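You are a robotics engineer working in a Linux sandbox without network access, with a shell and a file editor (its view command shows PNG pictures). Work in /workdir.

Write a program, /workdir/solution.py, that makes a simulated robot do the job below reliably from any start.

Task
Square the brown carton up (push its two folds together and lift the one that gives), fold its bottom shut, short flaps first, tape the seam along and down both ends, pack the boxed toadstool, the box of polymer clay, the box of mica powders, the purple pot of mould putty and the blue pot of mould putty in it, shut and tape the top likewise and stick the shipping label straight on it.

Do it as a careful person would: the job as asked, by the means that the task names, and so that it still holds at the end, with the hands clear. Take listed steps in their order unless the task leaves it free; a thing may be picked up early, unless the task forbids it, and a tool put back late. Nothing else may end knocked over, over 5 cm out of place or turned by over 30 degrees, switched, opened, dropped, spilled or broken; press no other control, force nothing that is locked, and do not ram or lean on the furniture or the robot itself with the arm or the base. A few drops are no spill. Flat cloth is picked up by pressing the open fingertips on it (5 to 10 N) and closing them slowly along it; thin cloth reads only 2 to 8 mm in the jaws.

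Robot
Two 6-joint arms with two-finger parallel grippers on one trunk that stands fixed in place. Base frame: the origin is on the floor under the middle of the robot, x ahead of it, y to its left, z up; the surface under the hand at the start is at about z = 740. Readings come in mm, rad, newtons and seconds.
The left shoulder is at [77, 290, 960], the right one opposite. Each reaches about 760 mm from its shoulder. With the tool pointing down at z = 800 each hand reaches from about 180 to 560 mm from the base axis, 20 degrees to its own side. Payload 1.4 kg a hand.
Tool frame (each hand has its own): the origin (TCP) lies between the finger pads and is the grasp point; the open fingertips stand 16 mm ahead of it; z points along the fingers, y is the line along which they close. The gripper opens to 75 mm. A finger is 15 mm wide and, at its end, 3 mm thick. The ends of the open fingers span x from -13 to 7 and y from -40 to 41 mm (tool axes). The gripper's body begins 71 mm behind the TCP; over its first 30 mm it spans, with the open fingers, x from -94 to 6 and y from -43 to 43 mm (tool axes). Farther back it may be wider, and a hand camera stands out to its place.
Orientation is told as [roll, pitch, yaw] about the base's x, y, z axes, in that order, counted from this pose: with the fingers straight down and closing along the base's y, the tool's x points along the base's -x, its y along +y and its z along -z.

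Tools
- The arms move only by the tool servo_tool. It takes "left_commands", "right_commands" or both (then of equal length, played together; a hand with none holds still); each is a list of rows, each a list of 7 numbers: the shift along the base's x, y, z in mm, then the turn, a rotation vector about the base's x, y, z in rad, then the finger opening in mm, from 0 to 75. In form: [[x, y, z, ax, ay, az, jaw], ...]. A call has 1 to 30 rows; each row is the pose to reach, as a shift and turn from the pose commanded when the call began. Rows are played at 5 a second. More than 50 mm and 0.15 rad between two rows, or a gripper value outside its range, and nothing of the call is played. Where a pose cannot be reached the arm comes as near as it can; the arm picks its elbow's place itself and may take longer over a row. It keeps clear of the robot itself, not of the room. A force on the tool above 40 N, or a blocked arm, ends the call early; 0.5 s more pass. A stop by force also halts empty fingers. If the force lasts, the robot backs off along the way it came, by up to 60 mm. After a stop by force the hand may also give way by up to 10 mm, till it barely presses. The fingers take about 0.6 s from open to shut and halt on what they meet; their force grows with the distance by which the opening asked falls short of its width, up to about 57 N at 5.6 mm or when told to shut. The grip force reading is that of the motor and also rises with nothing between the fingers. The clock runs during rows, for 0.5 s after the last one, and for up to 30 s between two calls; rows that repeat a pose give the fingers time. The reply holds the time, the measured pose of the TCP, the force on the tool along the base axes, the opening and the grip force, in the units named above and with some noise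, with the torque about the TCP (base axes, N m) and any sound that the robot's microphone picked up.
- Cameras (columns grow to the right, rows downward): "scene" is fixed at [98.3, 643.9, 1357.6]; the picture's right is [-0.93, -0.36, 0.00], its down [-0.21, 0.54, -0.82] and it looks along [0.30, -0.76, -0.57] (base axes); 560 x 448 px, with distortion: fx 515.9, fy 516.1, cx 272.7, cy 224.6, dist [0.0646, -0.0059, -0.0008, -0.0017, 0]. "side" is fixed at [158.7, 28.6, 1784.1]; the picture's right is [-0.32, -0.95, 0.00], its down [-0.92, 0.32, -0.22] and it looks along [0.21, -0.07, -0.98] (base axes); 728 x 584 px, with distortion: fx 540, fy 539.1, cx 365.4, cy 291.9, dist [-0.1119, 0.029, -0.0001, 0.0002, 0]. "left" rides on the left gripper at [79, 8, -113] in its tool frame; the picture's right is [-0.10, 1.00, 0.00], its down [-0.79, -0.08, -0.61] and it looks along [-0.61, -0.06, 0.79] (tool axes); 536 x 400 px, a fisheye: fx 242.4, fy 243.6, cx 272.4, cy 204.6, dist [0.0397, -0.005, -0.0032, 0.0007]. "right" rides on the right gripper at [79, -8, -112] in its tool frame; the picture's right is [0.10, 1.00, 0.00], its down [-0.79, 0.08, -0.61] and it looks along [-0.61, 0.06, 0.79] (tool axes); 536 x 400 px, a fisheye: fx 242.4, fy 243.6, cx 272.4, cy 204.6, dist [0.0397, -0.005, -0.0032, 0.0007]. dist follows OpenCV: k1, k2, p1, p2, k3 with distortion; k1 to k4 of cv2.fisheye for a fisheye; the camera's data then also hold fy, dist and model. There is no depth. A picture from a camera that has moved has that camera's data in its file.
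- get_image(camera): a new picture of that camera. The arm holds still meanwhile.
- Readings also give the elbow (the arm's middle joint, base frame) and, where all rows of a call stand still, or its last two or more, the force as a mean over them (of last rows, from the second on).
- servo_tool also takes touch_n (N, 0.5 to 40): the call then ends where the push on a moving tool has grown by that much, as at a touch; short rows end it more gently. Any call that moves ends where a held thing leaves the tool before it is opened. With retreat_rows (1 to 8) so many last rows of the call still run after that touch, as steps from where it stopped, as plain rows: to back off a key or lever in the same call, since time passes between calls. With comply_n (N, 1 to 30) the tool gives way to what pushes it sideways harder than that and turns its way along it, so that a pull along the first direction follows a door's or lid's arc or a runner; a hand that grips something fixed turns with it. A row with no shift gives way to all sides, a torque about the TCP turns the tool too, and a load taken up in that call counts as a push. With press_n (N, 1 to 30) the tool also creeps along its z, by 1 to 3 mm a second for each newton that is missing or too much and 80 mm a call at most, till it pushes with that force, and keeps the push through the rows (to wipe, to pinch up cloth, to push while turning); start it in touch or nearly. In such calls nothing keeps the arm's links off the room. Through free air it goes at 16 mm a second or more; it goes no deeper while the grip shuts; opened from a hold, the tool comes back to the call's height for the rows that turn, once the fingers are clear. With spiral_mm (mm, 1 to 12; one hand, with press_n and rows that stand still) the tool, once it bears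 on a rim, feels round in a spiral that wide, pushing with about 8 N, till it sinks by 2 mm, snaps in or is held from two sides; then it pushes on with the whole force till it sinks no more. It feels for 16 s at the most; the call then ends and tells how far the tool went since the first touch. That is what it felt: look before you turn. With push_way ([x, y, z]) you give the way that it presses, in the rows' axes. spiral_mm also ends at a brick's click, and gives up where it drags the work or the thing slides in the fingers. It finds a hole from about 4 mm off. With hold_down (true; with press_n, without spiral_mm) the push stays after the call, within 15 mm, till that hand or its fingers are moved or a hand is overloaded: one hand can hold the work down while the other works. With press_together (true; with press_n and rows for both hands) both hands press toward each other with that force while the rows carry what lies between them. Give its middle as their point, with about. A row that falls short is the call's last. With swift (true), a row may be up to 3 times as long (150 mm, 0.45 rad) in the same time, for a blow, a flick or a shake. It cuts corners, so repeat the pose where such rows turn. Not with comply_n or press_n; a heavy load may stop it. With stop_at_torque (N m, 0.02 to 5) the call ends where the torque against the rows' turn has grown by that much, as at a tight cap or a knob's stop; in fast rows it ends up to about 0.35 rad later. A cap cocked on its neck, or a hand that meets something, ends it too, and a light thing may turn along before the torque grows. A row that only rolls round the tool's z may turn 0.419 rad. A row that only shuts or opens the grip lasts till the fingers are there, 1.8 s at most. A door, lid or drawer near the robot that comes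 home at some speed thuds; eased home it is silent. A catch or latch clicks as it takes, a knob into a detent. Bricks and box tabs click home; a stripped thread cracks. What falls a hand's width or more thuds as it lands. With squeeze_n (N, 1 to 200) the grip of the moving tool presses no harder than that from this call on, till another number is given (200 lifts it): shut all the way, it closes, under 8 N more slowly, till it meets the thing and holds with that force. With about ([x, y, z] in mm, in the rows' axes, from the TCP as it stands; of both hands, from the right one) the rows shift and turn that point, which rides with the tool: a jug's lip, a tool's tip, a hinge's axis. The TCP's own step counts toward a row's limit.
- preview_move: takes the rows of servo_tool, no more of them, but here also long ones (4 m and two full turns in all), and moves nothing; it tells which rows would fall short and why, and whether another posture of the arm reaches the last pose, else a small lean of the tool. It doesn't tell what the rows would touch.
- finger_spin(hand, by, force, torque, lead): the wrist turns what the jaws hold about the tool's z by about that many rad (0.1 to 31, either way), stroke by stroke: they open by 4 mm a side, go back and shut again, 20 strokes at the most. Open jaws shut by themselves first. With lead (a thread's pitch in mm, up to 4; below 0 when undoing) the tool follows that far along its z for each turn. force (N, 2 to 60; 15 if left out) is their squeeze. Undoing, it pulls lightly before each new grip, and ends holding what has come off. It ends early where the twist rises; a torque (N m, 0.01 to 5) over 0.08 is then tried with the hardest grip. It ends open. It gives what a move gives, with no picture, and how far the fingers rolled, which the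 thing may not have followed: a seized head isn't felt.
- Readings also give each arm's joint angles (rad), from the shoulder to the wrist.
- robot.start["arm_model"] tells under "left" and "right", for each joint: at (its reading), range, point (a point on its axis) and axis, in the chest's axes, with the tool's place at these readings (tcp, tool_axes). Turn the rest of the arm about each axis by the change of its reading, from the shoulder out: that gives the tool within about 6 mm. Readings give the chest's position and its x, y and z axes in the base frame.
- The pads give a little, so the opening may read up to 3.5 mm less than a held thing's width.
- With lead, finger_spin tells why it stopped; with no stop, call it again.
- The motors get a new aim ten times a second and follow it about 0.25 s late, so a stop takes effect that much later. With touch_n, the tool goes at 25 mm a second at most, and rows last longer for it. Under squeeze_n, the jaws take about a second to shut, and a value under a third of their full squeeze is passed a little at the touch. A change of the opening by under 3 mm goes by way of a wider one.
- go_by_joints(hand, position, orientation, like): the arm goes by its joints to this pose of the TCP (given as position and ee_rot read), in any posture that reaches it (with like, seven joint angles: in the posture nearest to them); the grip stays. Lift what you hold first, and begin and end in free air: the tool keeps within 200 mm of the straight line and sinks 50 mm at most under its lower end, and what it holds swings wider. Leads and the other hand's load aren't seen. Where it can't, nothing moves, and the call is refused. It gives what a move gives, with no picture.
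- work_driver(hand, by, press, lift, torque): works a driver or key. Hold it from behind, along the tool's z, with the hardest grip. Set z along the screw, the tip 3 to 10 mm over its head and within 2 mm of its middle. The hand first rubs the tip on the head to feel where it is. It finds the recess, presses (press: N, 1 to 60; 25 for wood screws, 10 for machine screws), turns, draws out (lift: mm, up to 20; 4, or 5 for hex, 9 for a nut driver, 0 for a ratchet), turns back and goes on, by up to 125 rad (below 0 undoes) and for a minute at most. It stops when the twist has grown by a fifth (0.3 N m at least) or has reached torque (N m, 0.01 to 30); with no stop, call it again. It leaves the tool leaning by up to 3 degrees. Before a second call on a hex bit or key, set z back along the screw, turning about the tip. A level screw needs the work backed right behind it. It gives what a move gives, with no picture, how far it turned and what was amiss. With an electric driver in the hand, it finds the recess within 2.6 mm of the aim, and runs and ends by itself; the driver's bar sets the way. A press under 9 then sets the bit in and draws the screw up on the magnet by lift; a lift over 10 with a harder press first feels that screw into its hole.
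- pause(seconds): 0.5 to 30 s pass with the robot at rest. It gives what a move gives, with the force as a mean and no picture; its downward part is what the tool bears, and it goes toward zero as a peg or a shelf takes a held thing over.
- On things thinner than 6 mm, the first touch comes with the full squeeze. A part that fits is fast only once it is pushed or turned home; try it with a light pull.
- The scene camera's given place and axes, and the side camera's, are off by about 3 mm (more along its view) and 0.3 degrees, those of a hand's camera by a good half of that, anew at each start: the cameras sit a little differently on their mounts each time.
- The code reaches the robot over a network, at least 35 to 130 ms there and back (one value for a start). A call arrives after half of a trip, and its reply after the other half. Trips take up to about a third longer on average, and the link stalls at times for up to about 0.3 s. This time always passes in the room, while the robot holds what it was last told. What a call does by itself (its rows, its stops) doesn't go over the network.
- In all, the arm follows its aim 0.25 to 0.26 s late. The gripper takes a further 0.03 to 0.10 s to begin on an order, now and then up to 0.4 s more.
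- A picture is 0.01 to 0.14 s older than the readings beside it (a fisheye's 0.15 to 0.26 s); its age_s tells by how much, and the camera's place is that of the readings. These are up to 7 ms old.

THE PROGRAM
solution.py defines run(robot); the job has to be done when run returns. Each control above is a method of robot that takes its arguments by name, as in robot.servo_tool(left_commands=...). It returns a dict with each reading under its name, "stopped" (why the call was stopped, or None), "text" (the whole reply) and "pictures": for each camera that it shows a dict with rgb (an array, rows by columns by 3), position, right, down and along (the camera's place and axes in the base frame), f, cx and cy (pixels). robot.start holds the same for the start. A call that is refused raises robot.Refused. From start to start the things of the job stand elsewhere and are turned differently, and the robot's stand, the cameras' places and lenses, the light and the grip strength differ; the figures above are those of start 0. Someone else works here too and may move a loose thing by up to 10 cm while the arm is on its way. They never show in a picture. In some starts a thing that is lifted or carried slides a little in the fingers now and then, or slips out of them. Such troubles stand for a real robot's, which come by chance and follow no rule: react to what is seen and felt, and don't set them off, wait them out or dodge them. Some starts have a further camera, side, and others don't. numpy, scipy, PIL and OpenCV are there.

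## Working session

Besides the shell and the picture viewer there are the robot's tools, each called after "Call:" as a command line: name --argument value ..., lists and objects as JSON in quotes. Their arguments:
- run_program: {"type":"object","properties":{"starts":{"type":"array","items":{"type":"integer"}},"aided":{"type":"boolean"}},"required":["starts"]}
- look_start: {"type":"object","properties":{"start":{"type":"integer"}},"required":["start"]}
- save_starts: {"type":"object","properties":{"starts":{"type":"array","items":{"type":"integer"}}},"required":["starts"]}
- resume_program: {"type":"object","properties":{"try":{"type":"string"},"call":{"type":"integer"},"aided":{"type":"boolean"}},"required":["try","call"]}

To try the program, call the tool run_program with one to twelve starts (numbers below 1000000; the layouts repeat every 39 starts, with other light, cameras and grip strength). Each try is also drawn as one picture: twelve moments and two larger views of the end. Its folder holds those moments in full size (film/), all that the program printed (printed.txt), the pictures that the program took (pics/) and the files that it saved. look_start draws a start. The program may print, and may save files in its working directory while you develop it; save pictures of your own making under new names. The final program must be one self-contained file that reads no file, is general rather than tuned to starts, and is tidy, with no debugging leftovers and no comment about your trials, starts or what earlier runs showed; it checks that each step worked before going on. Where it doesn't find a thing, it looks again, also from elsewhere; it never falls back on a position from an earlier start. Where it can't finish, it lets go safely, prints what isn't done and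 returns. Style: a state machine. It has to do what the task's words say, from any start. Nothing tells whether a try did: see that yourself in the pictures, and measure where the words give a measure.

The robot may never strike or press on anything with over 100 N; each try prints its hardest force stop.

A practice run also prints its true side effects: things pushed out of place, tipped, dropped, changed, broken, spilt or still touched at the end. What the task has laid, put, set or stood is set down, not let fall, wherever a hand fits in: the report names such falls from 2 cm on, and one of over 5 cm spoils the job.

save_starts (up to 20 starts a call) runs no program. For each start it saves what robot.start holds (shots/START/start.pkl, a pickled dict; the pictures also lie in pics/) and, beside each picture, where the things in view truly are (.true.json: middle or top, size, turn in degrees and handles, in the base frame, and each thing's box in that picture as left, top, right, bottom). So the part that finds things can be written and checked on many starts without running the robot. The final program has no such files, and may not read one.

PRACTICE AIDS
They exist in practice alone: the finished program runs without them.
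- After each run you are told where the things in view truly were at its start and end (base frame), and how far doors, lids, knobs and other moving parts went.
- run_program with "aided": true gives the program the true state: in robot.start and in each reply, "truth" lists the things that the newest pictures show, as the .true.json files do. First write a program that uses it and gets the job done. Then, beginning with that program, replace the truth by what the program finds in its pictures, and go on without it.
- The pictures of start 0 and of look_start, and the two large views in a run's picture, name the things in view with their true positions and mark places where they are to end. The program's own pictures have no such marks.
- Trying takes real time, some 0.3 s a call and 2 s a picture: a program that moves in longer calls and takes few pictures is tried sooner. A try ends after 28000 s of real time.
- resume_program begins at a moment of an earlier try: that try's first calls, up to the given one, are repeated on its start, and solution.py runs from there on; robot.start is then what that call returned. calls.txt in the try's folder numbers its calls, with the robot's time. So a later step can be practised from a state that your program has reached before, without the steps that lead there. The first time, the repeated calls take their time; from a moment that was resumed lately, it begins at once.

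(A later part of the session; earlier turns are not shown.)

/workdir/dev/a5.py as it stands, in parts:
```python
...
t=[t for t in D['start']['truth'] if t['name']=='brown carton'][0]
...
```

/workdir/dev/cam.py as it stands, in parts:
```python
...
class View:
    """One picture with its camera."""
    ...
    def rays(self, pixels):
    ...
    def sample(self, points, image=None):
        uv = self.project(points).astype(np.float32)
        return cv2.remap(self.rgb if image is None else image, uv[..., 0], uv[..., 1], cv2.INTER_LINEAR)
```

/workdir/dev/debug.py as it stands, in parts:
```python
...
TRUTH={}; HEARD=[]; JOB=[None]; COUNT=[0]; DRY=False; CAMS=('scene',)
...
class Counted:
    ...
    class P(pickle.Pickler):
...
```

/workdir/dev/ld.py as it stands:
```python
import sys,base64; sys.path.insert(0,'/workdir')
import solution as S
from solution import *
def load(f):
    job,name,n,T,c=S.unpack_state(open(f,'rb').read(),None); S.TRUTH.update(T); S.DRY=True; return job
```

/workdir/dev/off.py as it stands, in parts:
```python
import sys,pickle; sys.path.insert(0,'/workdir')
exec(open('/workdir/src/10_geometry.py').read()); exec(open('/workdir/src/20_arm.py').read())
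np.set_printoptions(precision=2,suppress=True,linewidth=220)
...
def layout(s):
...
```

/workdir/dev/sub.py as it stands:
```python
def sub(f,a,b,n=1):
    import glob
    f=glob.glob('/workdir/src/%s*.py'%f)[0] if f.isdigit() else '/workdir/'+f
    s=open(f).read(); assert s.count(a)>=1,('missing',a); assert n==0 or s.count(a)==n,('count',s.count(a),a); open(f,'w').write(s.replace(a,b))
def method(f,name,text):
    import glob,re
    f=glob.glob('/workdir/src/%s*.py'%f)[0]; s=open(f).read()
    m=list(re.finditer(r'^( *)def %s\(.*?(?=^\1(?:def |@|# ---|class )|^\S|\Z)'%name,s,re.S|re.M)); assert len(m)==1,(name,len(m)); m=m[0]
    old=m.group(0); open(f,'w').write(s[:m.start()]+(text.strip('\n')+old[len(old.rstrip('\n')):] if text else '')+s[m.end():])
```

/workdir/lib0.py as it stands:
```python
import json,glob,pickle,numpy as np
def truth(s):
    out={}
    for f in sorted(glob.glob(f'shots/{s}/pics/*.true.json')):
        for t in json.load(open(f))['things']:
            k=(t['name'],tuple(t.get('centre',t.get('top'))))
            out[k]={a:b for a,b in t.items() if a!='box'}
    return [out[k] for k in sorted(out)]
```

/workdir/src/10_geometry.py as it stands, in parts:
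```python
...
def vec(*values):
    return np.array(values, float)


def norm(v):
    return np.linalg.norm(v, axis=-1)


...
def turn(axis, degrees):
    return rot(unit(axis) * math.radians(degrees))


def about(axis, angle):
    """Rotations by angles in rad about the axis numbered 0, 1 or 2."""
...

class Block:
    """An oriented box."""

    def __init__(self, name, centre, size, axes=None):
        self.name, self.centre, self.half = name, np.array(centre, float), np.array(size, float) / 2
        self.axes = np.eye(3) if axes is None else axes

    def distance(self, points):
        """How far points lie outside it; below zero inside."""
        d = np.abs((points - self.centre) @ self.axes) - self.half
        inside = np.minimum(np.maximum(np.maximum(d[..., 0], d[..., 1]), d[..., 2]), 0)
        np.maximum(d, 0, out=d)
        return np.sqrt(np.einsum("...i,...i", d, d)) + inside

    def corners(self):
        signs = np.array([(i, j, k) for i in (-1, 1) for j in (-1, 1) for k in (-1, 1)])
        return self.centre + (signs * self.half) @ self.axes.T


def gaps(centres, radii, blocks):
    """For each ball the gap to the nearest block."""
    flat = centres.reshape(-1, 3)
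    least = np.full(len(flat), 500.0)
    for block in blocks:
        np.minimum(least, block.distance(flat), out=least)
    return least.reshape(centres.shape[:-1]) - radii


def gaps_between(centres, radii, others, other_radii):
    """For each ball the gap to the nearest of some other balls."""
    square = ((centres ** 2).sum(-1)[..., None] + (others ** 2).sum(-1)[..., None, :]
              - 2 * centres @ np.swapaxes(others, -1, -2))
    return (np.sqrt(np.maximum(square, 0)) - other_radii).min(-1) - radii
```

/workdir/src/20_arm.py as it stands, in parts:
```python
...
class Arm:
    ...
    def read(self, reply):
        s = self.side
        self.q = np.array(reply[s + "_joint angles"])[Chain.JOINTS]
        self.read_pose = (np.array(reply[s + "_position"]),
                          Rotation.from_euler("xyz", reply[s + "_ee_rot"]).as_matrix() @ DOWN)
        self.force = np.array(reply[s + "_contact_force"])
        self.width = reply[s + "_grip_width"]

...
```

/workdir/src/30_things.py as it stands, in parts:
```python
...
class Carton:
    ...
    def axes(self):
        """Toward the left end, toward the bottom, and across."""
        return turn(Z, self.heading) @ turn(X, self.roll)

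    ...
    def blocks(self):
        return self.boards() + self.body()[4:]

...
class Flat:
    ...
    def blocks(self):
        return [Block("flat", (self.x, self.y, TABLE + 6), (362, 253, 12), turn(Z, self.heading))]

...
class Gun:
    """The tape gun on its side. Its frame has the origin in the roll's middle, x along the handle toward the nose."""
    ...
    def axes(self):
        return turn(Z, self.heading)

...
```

View /tmp/m.png

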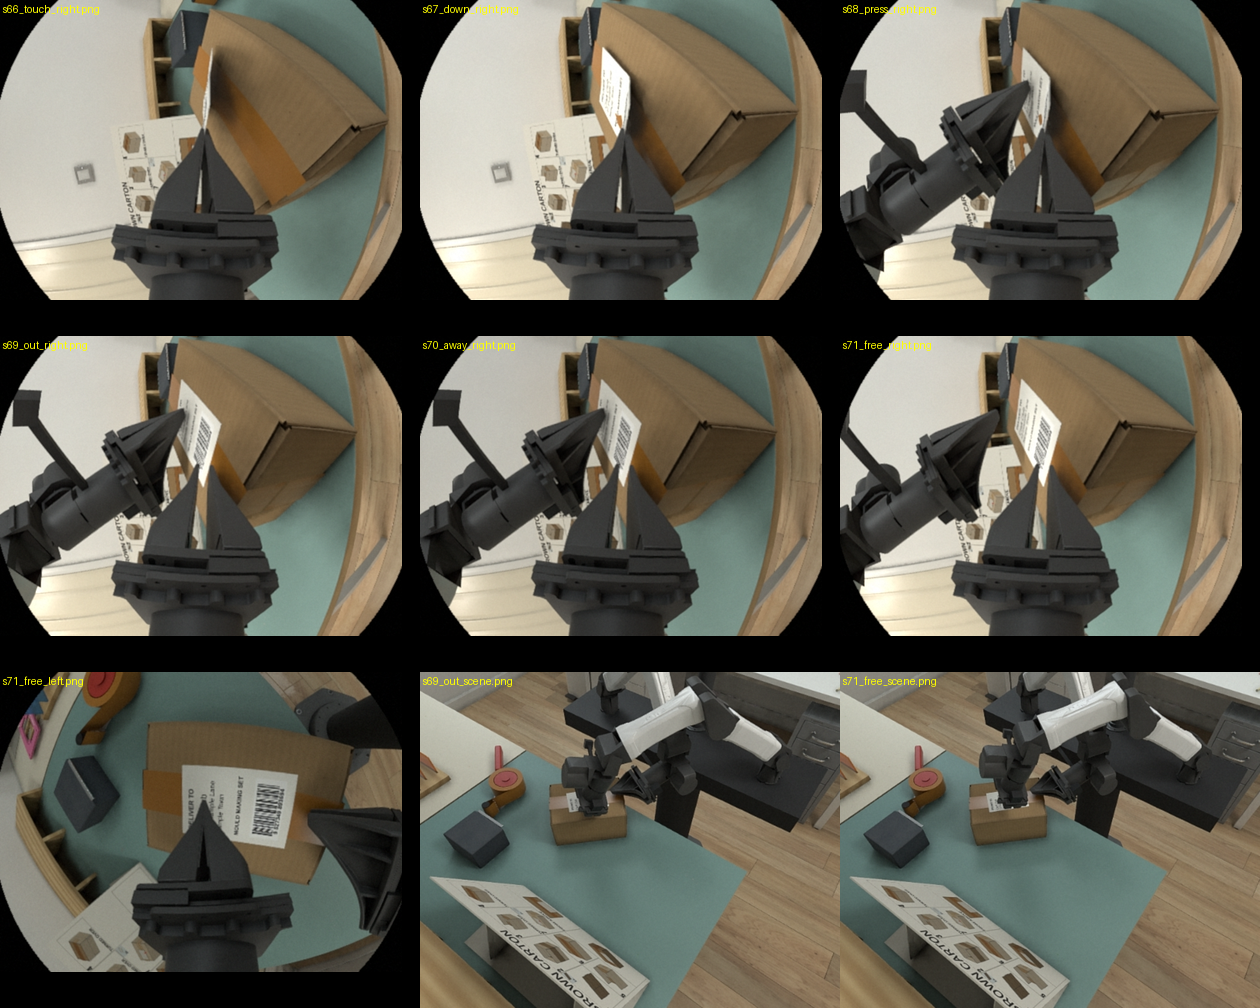

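```bash
cd /workdir; cp dev/x.py dev/x_label2.py; sed -n 1,45p dev/a5.py; cat > /tmp/t3.py <<'E'
exec(open('/workdir/dev/off.py').read()); exec(open('/workdir/dev/cam.py').read())
import collections
D=collections.defaultdict(list)
for s in range(20):
    st=pickle.load(open(f'shots/{s}/start.pkl','rb')); flat,items=layout(s); T={t['name']:t for t in truth(s)}
    line=[]
    for cam,pic in st['pictures'].items():
        v=View(pic); im=np.log(cv2.GaussianBlur(v.rgb,(0,0),.8).astype(np.float32)+4)
        f=np.dstack([im[...,0]-im[...,1],im[...,2]-im[...,1],im.mean(2)])
        g=np.stack(np.meshgrid(np.arange(350,750,8),np.arange(-450,160,8),[740]),-1)[:,:,0]
        c=v.sample(g,f).reshape(-1,3); c=c[(c[:,0]<-.1)&(c[:,2]>3.3)&(abs(c[:,1])<.4)]
        if len(c)<20: continue
        ref=np.median(c,0); line.append('%s %5.2f %5.2f %4.2f'%(cam[:2],*ref))
        D['tablespread'].append(np.percentile(c,90,0)-np.percentile(c,10,0))
    print(s,' | '.join(line), st['left_position'],st['right_position'])
print(np.mean(D['tablespread'],0),np.max(D['tablespread'],0))
E
python3 /tmp/t3.py
```

```text
import sys,pickle,copy; sys.path.insert(0,'dev')
from kin import *; from cam import *
from PIL import Image
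from scipy.optimize import least_squares
from scipy.ndimage import map_coordinates
np.set_printoptions(precision=1,suppress=True,linewidth=200)
run=sys.argv[1]
D=pickle.load(open(f'runs/{run}/log.pkl','rb'))
t=[t for t in D['start']['truth'] if t['name']=='brown carton'][0]
c=np.array(t['centre']); c[2]=0; Rz=turn(Z,t['yaw']+90)
def teal(v):
    a=cv2.GaussianBlur(v.rgb.astype(np.float32),(0,0),.7)+4
    v.t=(a[...,1]+a[...,2]-2*a[...,0])/a.sum(-1); v.d=(a[...,1]+a[...,2]-2*a[...,0]); v.l=a.sum(-1)/3
    return v
def seg(a,b,n,step=10):
    k=int(np.linalg.norm(b-a)/step); return [(a+(b-a)*(i+.5)/k,unit(b-a),n) for i in range(k)]
# lines: (a,b,normal towards teal)
L=[]
for a,b,n in [((-123,100,746),(-123,-40,751),-X),((123,100,746),(123,-40,751),X),((-127,-50,753),(-127,-250,750),-X),((127,-50,753),(127,-250,750),X),((-120,103,744),(120,103,744),Y),((-120,-253,748),(120,-253,748),-Y)]:
    L.append((c+Rz@vec(*a),c+Rz@vec(*b),Rz@n))
side=teal(View(D['fixed']['side']['pictures']['side'])); scene=teal(View(D['fixed']['scene']['pictures']['scene']))
xs=np.arange(100,1000,2.);ys=np.arange(-800,600,2.)
G=np.stack(np.broadcast_arrays(xs[:,None],ys[None],740.),-1)
m=(side.sample(G,side.t)>.08).astype(np.uint8); m=cv2.morphologyEx(m,cv2.MORPH_OPEN,np.ones((7,7)))
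n,lab,st,_=cv2.connectedComponentsWithStats(m); k=1+st[1:,4].argmax(); P=G[lab==k]
x0,y0,y1=P[:,0].min(),P[:,1].min(),P[:,1].max(); print('table',x0,y0,y1,P[:,0].max())
L+=[(vec(x0,y0+20,740),vec(x0,y1-20,740),X),(vec(x0+10,y1,740),vec(x0+380,y1,740),-Y),(vec(x0+10,y0,740),vec(x0+500,y0,740),Y)]
S=[(p,d,n,i) for i,l in enumerate(L) for p,d,n in seg(*l)]
P,T,N,I=[np.array(x) for x in zip(*S)]
mid=np.array([(l[0]+l[1])/2 for l in L]); U=((P-mid[I])*T).sum(1)/100
def measure(v,P,rng):
    u=v.project(P); d=v.project(P+T)-u; d/=np.linalg.norm(d,axis=1,keepdims=True)+1e-9
    n=np.c_[-d[:,1],d[:,0]]; n*=np.sign(((v.project(P+N)-u)*n).sum(1))[:,None]
    s=np.arange(-rng-5,rng+5.1,.5); q=u[:,None]+n[:,None]*s[None,:,None]
    tt=map_coordinates(v.t,[q[...,1],q[...,0]],order=1); dd=map_coordinates(v.d,[q[...,1],q[...,0]],order=1)
    g=(dd[:,12:-8]-dd[:,8:-12])*((tt[:,18:-2]>.09)&(tt[:,2:-18]<np.where(I==8,0.,-.08)[:,None]))
    k=g.argmax(1); ok=g.max(1)>12
    w=np.clip(g-.5*g.max(1,keepdims=True),0,None)*(abs(np.arange(g.shape[1])-k[:,None])<6)+1e-9
    return ok,u+n*((w*s[10:-10]).sum(1)/w.sum(1))[:,None],n
def grav(ch,q):
    p,R,pts,ax=ch.forward(q)
    ms=[(1,1.3,(pts[1]+pts[2])/2),(2,1.0,(pts[2]+pts[3])/2),(3,.45,(pts[3]+pts[4])/2),(4,.4,pts[5]),(5,.6,p+R@vec(-44,0,-100))]
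    return np.array([sum(np.cross((c-pts[j])/1000,-9.8*m*Z)@ax[j] for i,m,c in ms if i>=j) for j in range(6)])
V=[]
for a,s in enumerate(('left','right')):
0 sc -0.23 -0.03 4.53 | ri -0.19 -0.04 4.48 | le -0.21 -0.04 4.92 | si -0.22 -0.04 4.74 [309.5, 121.9, 956.2] [339.2, -200.5, 955.6]
1 sc -0.21 -0.04 4.64 | ri -0.19 -0.06 4.78 | le -0.22 -0.07 4.53 | si -0.20 -0.11 4.42 [320.9, 227.6, 954.9] [290.7, -417.1, 981.6]
2 sc -0.19 -0.08 4.65 | ri -0.24 -0.06 4.61 | le -0.23 -0.10 4.66 | si -0.19 -0.09 4.67 [376.4, 198.6, 956.4] [354.0, -173.0, 956.0]
3 sc -0.13 -0.05 4.72 | ri -0.17 -0.06 4.55 | le -0.21 -0.02 4.78 | si -0.19 -0.05 4.73 [284.0, 174.9, 1008.9] [313.8, -111.5, 956.3]
4 sc -0.27 -0.01 4.47 | ri -0.23 -0.02 4.80 | le -0.28 -0.01 4.58 | si -0.26 -0.02 4.49 [290.7, 163.8, 1015.2] [278.5, -439.6, 975.1]
5 sc -0.19 -0.05 4.66 | ri -0.24 -0.09 4.59 | le -0.19 -0.08 4.54 | si -0.21 -0.09 4.58 [341.6, 196.3, 977.2] [315.9, -104.7, 956.5]
6 sc -0.21 -0.08 4.69 | ri -0.20 -0.06 4.67 | le -0.16 -0.11 4.80 | si -0.21 -0.06 4.73 [297.3, 403.6, 953.3] [331.0, -213.9, 994.1]
7 sc -0.24  0.00 4.42 | ri -0.21 -0.03 4.34 | le -0.25  0.01 4.58 | si -0.23  0.00 4.56 [352.3, 173.5, 956.2] [313.0, -116.7, 956.9]
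8 sc -0.22 -0.06 4.68 | ri -0.20 -0.06 4.75 | le -0.19 -0.06 4.69 | si -0.20 -0.04 4.71 [313.1, 537.3, 956.5] [316.9, -101.3, 956.3]
9 sc -0.22 -0.03 4.68 | ri -0.19 -0.07 4.63 | le -0.21 -0.05 4.67 | si -0.22 -0.03 4.71 [243.8, 483.5, 1019.1] [269.4, -64.9, 1007.7]
10 sc -0.23 -0.01 4.73 | ri -0.26 -0.04 4.68 | le -0.23 -0.03 4.61 | si -0.20 -0.05 4.52 [304.7, 139.3, 988.4] [301.8, -141.4, 1007.2]
11 sc -0.13 -0.08 4.86 | ri -0.19 -0.06 4.81 | le -0.15 -0.08 4.72 | si -0.19 -0.05 4.75 [265.0, 464.6, 954.7] [326.6, -523.7, 955.8]
12 sc -0.20 -0.04 4.59 | ri -0.21 -0.03 4.52 | le -0.20 -0.04 4.63 | si -0.18 -0.05 4.63 [305.0, 543.6, 956.2] [326.2, -77.7, 956.2]
13 sc -0.20 -0.04 4.72 | ri -0.22 -0.03 4.62 | le -0.22 -0.04 4.59 | si -0.21 -0.04 4.68 [336.1, 204.5, 955.5] [286.7, -423.9, 984.2]
14 sc -0.18 -0.06 4.95 | ri -0.25 -0.05 4.72 | le -0.26 -0.03 4.85 | si -0.19 -0.07 4.86 [293.4, 263.3, 955.6] [271.2, -38.1, 955.8]
15 sc -0.21 -0.02 4.74 | ri -0.24 -0.02 4.71 | le -0.25 -0.02 4.48 | si -0.24  0.00 4.64 [294.0, 414.8, 982.4] [328.2, -219.0, 995.8]
16 sc -0.22 -0.01 4.65 | ri -0.22 -0.03 4.63 | le -0.23 -0.03 4.61 | si -0.23 -0.04 4.20 [301.8, 147.5, 989.3] [356.6, -166.7, 956.1]
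17 sc -0.19 -0.04 4.81 | ri -0.22 -0.04 4.75 | le -0.19 -0.03 4.85 | si -0.17 -0.04 4.80 [290.5, 415.5, 954.4] [307.1, -246.8, 1024.4]
18 sc -0.17 -0.06 4.91 | ri -0.24 -0.03 4.78 | le -0.26  0.00 4.73 | si -0.24 -0.09 4.75 [266.0, 460.0, 953.1] [304.9, -135.5, 955.9]
19 sc -0.24 -0.04 4.78 | ri -0.26 -0.01 4.77 | le -0.20 -0.04 4.78 | si -0.26 -0.00 4.63 [302.1, 144.7, 1001.1] [299.6, -146.5, 977.7]
[0.06 0.04 0.48] [0.15 0.13 1.07]
```

```bash
cd /workdir; cat > /tmp/t4.py <<'E'
exec(open('/workdir/dev/off.py').read()); exec(open('/workdir/dev/cam.py').read())
import collections
D=collections.defaultdict(list); rnd=np.random.default_rng(0)
for s in range(20):
    st=pickle.load(open(f'shots/{s}/start.pkl','rb')); flat,items=layout(s); T={t['name']:t for t in truth(s)}
    for cam in ('scene','side'):
        v=View(st['pictures'][cam]); bl=cv2.GaussianBlur(v.rgb,(0,0),.7); im=np.log(bl.astype(np.float32)+8)
        f=np.dstack([im[...,0]-im[...,1],im[...,2]-im[...,1],im.mean(2)])
        g=np.stack(np.meshgrid(np.arange(350,750,8),np.arange(-450,160,8),[740]),-1)[:,:,0]
        c=v.sample(g,f).reshape(-1,3); c=c[(c[:,0]<-.1)&(c[:,2]>3.3)&(abs(c[:,1])<.4)]
        ref=np.median(c,0); f=f-ref.astype('f')+vec(-.2,-.04,0).astype('f')
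        def add(n,P): D[n].append(np.c_[v.sample(P[None],f)[0],v.sample(P[None],bl)[0]])
        add('table',g.reshape(-1,3)[::4])
        for b in flat.blocks()+[b for i in items for b in i.blocks()[:1]]:
            add('flat' if b.name=='flat' else 'items',b.centre+(rnd.uniform(-1,1,(250,3))*b.half)@b.axes.T)
        if 'red tape gun' in T:
            g=T['red tape gun']; p=vec(*g['centre'])+turn(Z,g['yaw'])@vec(37,9,0)
            for b in Gun(p[0],p[1],g['yaw']).blocks()[:2]: add('gun',b.centre+(rnd.uniform(-1,1,(300,3))*b.half)@b.axes.T)
tiles=[]
for n,d in D.items():
    d=np.concatenate(d); a=np.full((440,360,3),255,np.uint8); b=np.full((240,360,3),255,np.uint8)
    for k in np.arange(-.8,1.3,.2):
        for im in (a,b): cv2.line(im,(int(140+k*170),0),(int(140+k*170),440),(200,200,200) if abs(k)>.01 else (0,0,0))
    for k in np.arange(-1.4,1.1,.2): cv2.line(a,(0,int(190-k*170)),(400,int(190-k*170)),(200,200,200) if abs(k)>.01 else (0,0,0))
    for k in np.arange(-2,1.1,.5): cv2.line(b,(0,int(80-k*80)),(400,int(80-k*80)),(200,200,200) if abs(k)>.01 else (0,0,0))
    x=np.clip(140+d[:,0]*170,0,359).astype(int); a[np.clip(190-d[:,1]*170,0,439).astype(int),x]=d[:,3:]; b[np.clip(80-d[:,2]*80,0,239).astype(int),x]=d[:,3:]
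    tiles.append(np.vstack([a,b]))
cv2.imwrite('/tmp/m.png',np.hstack(tiles)[...,::-1])
E
python3 /tmp/t4.py
```

```text
(no output)
```

View /tmp/m.png

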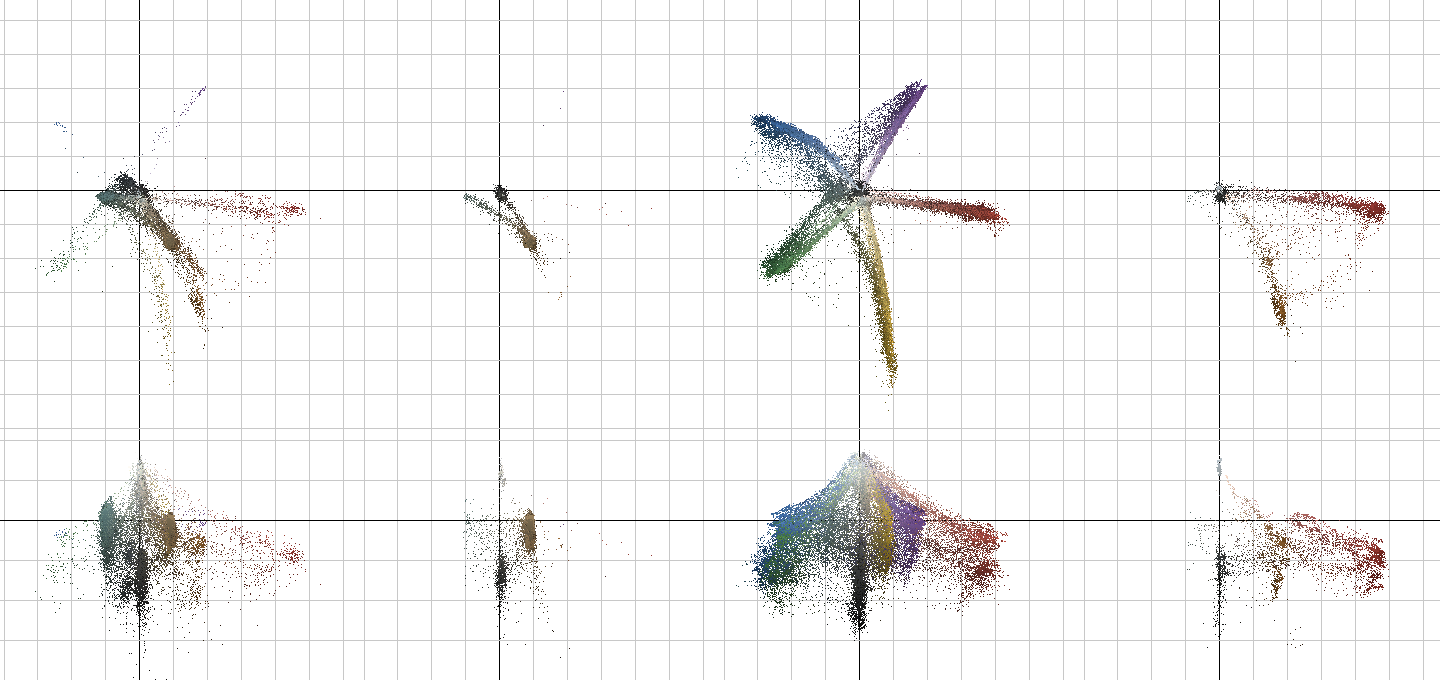

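```bash
cd /workdir; cat > /tmp/t5.py <<'E'
exec(open('/workdir/dev/off.py').read())
COLOURS = {"grey": [(0, 0), (0.03, -0.07), (-0.08, 0.06)], "teal": [(-0.2, -0.04), (-0.15, -0.05)],
           "brown": [(0.13, -0.23), (0.18, -0.3), (0.26, -0.42)], "orange": [(0.35, -0.7), (0.4, -0.62), (0.48,-0.9)],
           "yellow": [(0.19, -1.0), (0.13, -0.7), (0.08, -0.5)], "red": [(0.8, -0.15), (0.45, -0.08)],
           "green": [(-0.5, -0.45), (-0.3, -0.28)], "blue": [(-0.55, 0.4), (-0.3, 0.27)],
           "purple": [(0.32, 0.55), (0.17, 0.3)]}
PAL=np.array([(40,40,40),(0,160,160),(140,100,60),(255,130,0),(255,255,0),(255,0,0),(0,220,0),(0,0,255),(200,0,255),(255,255,255)],np.uint8)
P=np.array([p for v in COLOURS.values() for p in v]); I=np.array([i for i,v in enumerate(COLOURS.values()) for p in v])
out=[]
for f in sys.argv[1:]:
    rgb=cv2.imread(f)[...,::-1]; im=np.log(cv2.GaussianBlur(rgb.astype(np.float32),(0,0),.8)+8)
    f=np.dstack([im[...,0]-im[...,1],im[...,2]-im[...,1],im.mean(2)])
    ref=np.median(f[(np.hypot(f[...,0]+.22,f[...,1]+.05)<.11)&(f[...,2]>3.9)],0); f=f-ref+vec(-.2,-.04,0)
    k=I[norm(f[...,None,:2]-P).argmin(-1)]; k[(k==0)&(f[...,2]>0)]=9
    out.append(np.vstack([cv2.resize(rgb,(460,350),interpolation=cv2.INTER_AREA),cv2.resize(PAL[k],(460,350),interpolation=cv2.INTER_NEAREST)]))
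cv2.imwrite('/tmp/m.png',np.hstack(out)[...,::-1])
E
python3 /tmp/t5.py runs/052_start1/s57_carton_right.png runs/051_start1/s42_carton_right.png runs/052_start1/s46_carton_scene.png shots/11/pics/*_scene.png
```

```text
(no output)
```

View /tmp/m.png

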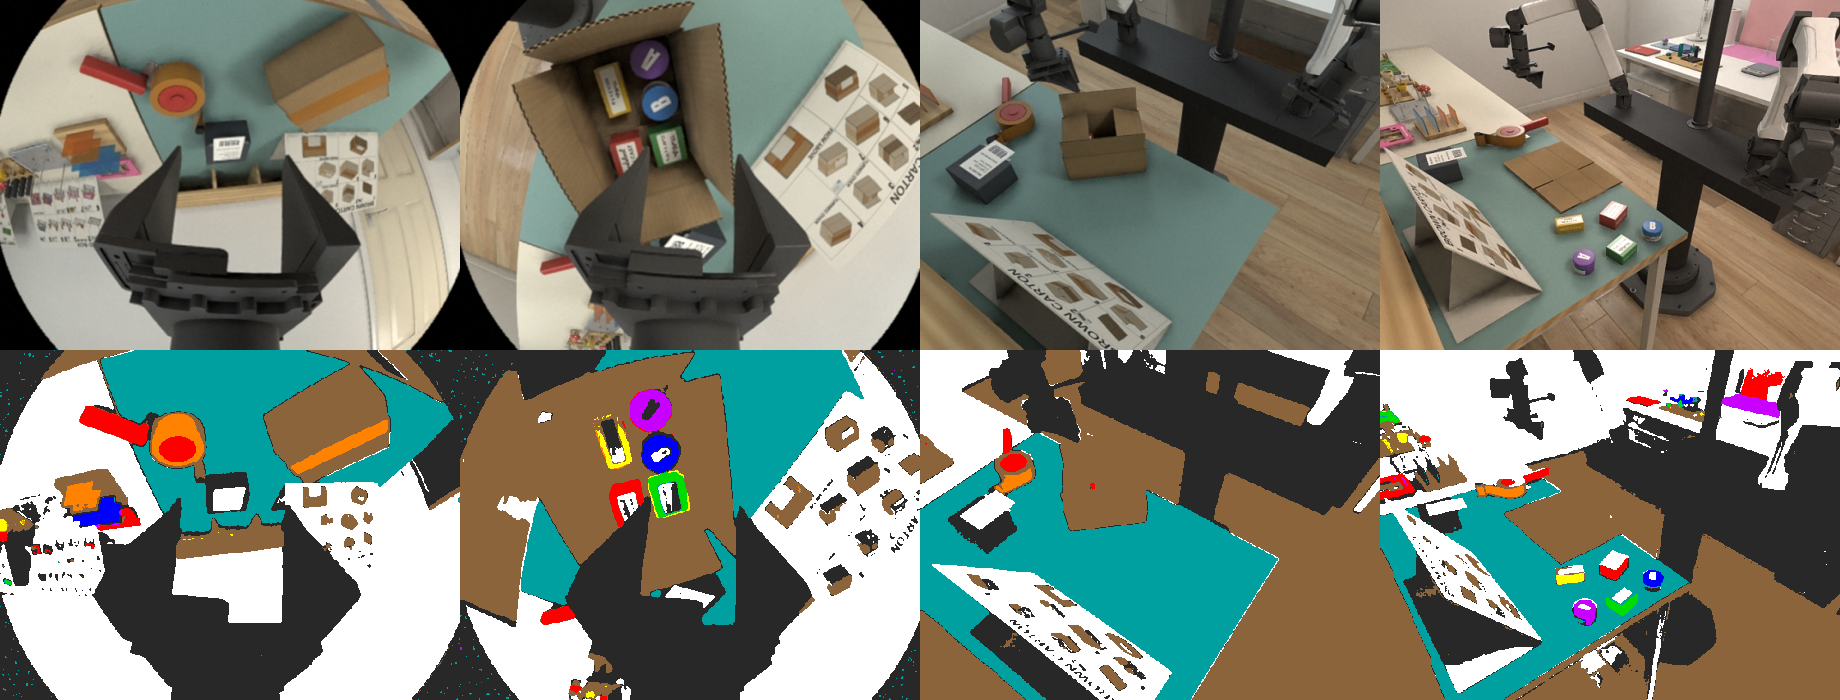

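```bash
cd /workdir; cp -r src /tmp/src_v1; mkdir -p old; cp -r src old/src_v1; python3 - <<'E'
exec(open('/workdir/dev/ld.py').read())
job=load('runs/056_start1/ck_424.pkl'); print(S.TRUTH['leaflet']); print([ (k,v.get('size')) for k,v in S.TRUTH.items()])
E
python3 - <<'E'
import sys; sys.path.insert(0,'/workdir/dev')
from sub import *
s=open('/workdir/src/10_geometry.py').read()
a=s.index('class Block:'); b=s.index('def gaps(')
s=s[:a]+'''class Block:
    """An oriented box of some colour."""
    SIGNS = np.array([(i, j, k) for i in (-1, 1) for j in (-1, 1) for k in (-1, 1)])

    def __init__(self, colour, centre, size, axes=np.eye(3)):
        self.colour, self.centre, self.half, self.axes = colour, np.array(centre, float), np.array(size, float) / 2, axes

    def beyond(self, local):
        return np.abs(local) - self.half

    def distance(self, points):
        """How far points lie outside it; below zero inside."""
        d = self.beyond((points - self.centre) @ self.axes)
        inside = np.minimum(np.maximum(np.maximum(d[..., 0], d[..., 1]), d[..., 2]), 0)
        np.maximum(d, 0, out=d)
        return np.sqrt(np.einsum("...i,...i", d, d)) + inside

    def corners(self):
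        return self.centre + (self.SIGNS * self.half) @ self.axes.T

    def spans(self, origin, rays):
        """For each ray and each of the three limits the middle and half the length of the stretch within it."""
        return -origin / rays, self.half / np.abs(rays)

    def entry(self, origin, rays):
        """How far rays from one origin go till they meet it."""
        middle, half = self.spans((origin - self.centre) @ self.axes, rays @ self.axes + 1e-9)
        first, last = (middle - half).max(-1), (middle + half).min(-1)
        return np.where((first < last) & (first > 0), first, np.inf)

    def outline(self):
        points, tangents = [], []
        for axis, half in zip(np.eye(3), self.half):
            count = int(math.sqrt(half) * 1.3) * (half > 5)
            for corner in self.SIGNS[self.SIGNS @ axis < 0] * self.half:
                points.append(corner + np.outer((2 * np.arange(count) + 1) / max(count, 1) * half, axis))
                tangents.append(np.tile(axis, (count, 1)))
        return np.concatenate(points), np.concatenate(tangents)

    def edges(self):
        """Points on its edges, and the edges' directions there."""
        points, tangents = self.outline()
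        return self.centre + points @ self.axes.T, tangents @ self.axes.T


class Drum(Block):
    """A cylinder about its third axis."""

    def beyond(self, local):
        out = norm(local[..., :2]) - self.half[0]
        return np.stack([out, np.minimum(out, 0), np.abs(local[..., 2]) - self.half[2]], -1)

    def spans(self, origin, rays):
        middle, half = super().spans(origin, rays)
        square = (rays[:, :2] ** 2).sum(-1, keepdims=True)
        middle[:, :2] = -(rays[:, :2] @ origin[:2, None]) / square
        half[:, :2] = np.sqrt(np.maximum(middle[:, :1] ** 2 - (origin[:2] @ origin[:2] - self.half[0] ** 2) / square, 0))
        return middle, half

    def outline(self):
        axes = about(2, np.radians(np.arange(0, 720, 12)))
        return axes[:, :, 0] * self.half[0] + np.outer(np.repeat((-1, 1), 30), self.half[2] * Z), axes[:, :, 1]


'''+s[b:]
open('/workdir/src/10_geometry.py','w').write(s)
E
```

```text
{'name': 'leaflet', 'centre': [824.0, 120.0, 873.0], 'size': [420.0, 193.0, 265.0], 'yaw': -90.0, 'tilt': 0, 'foot_top_z': [740.0, 1005.0]}
[('brown carton', [210.0, 101.0, 4.0]), ('boxed toadstool', [72.0, 52.0, 42.0]), ('inside', [198.0, 138.0]), ('box of polymer clay', [62.0, 54.0, 34.0]), ('box of mica powders', [76.0, 36.0, 32.0]), ('pot of mould putty', [54.0, 54.0, 42.0]), ('pot of mould putty2', [54.0, 54.0, 42.0]), ('shipping label', [76.0, 114.0, 0.0]), ('left bottom flap', None), ('red tape gun', [307.0, 125.0, 58.0]), ('front bottom flap', None), ('left wall', None), ('left top flap', None), ('right bottom flap', None), ('front top flap', None), ('back bottom flap', None), ('short wall', [91.0, 5.0, 80.0]), ('wall rack', [170.0, 156.0, 20.0]), ('long wall', [143.0, 5.0, 80.0]), ('back wall', None), ('right top flap', None), ('right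 wall', None), ('back top flap', None), ('label feeder', [120.0, 118.0, 75.0]), ('leaflet', [420.0, 193.0, 265.0])]
```

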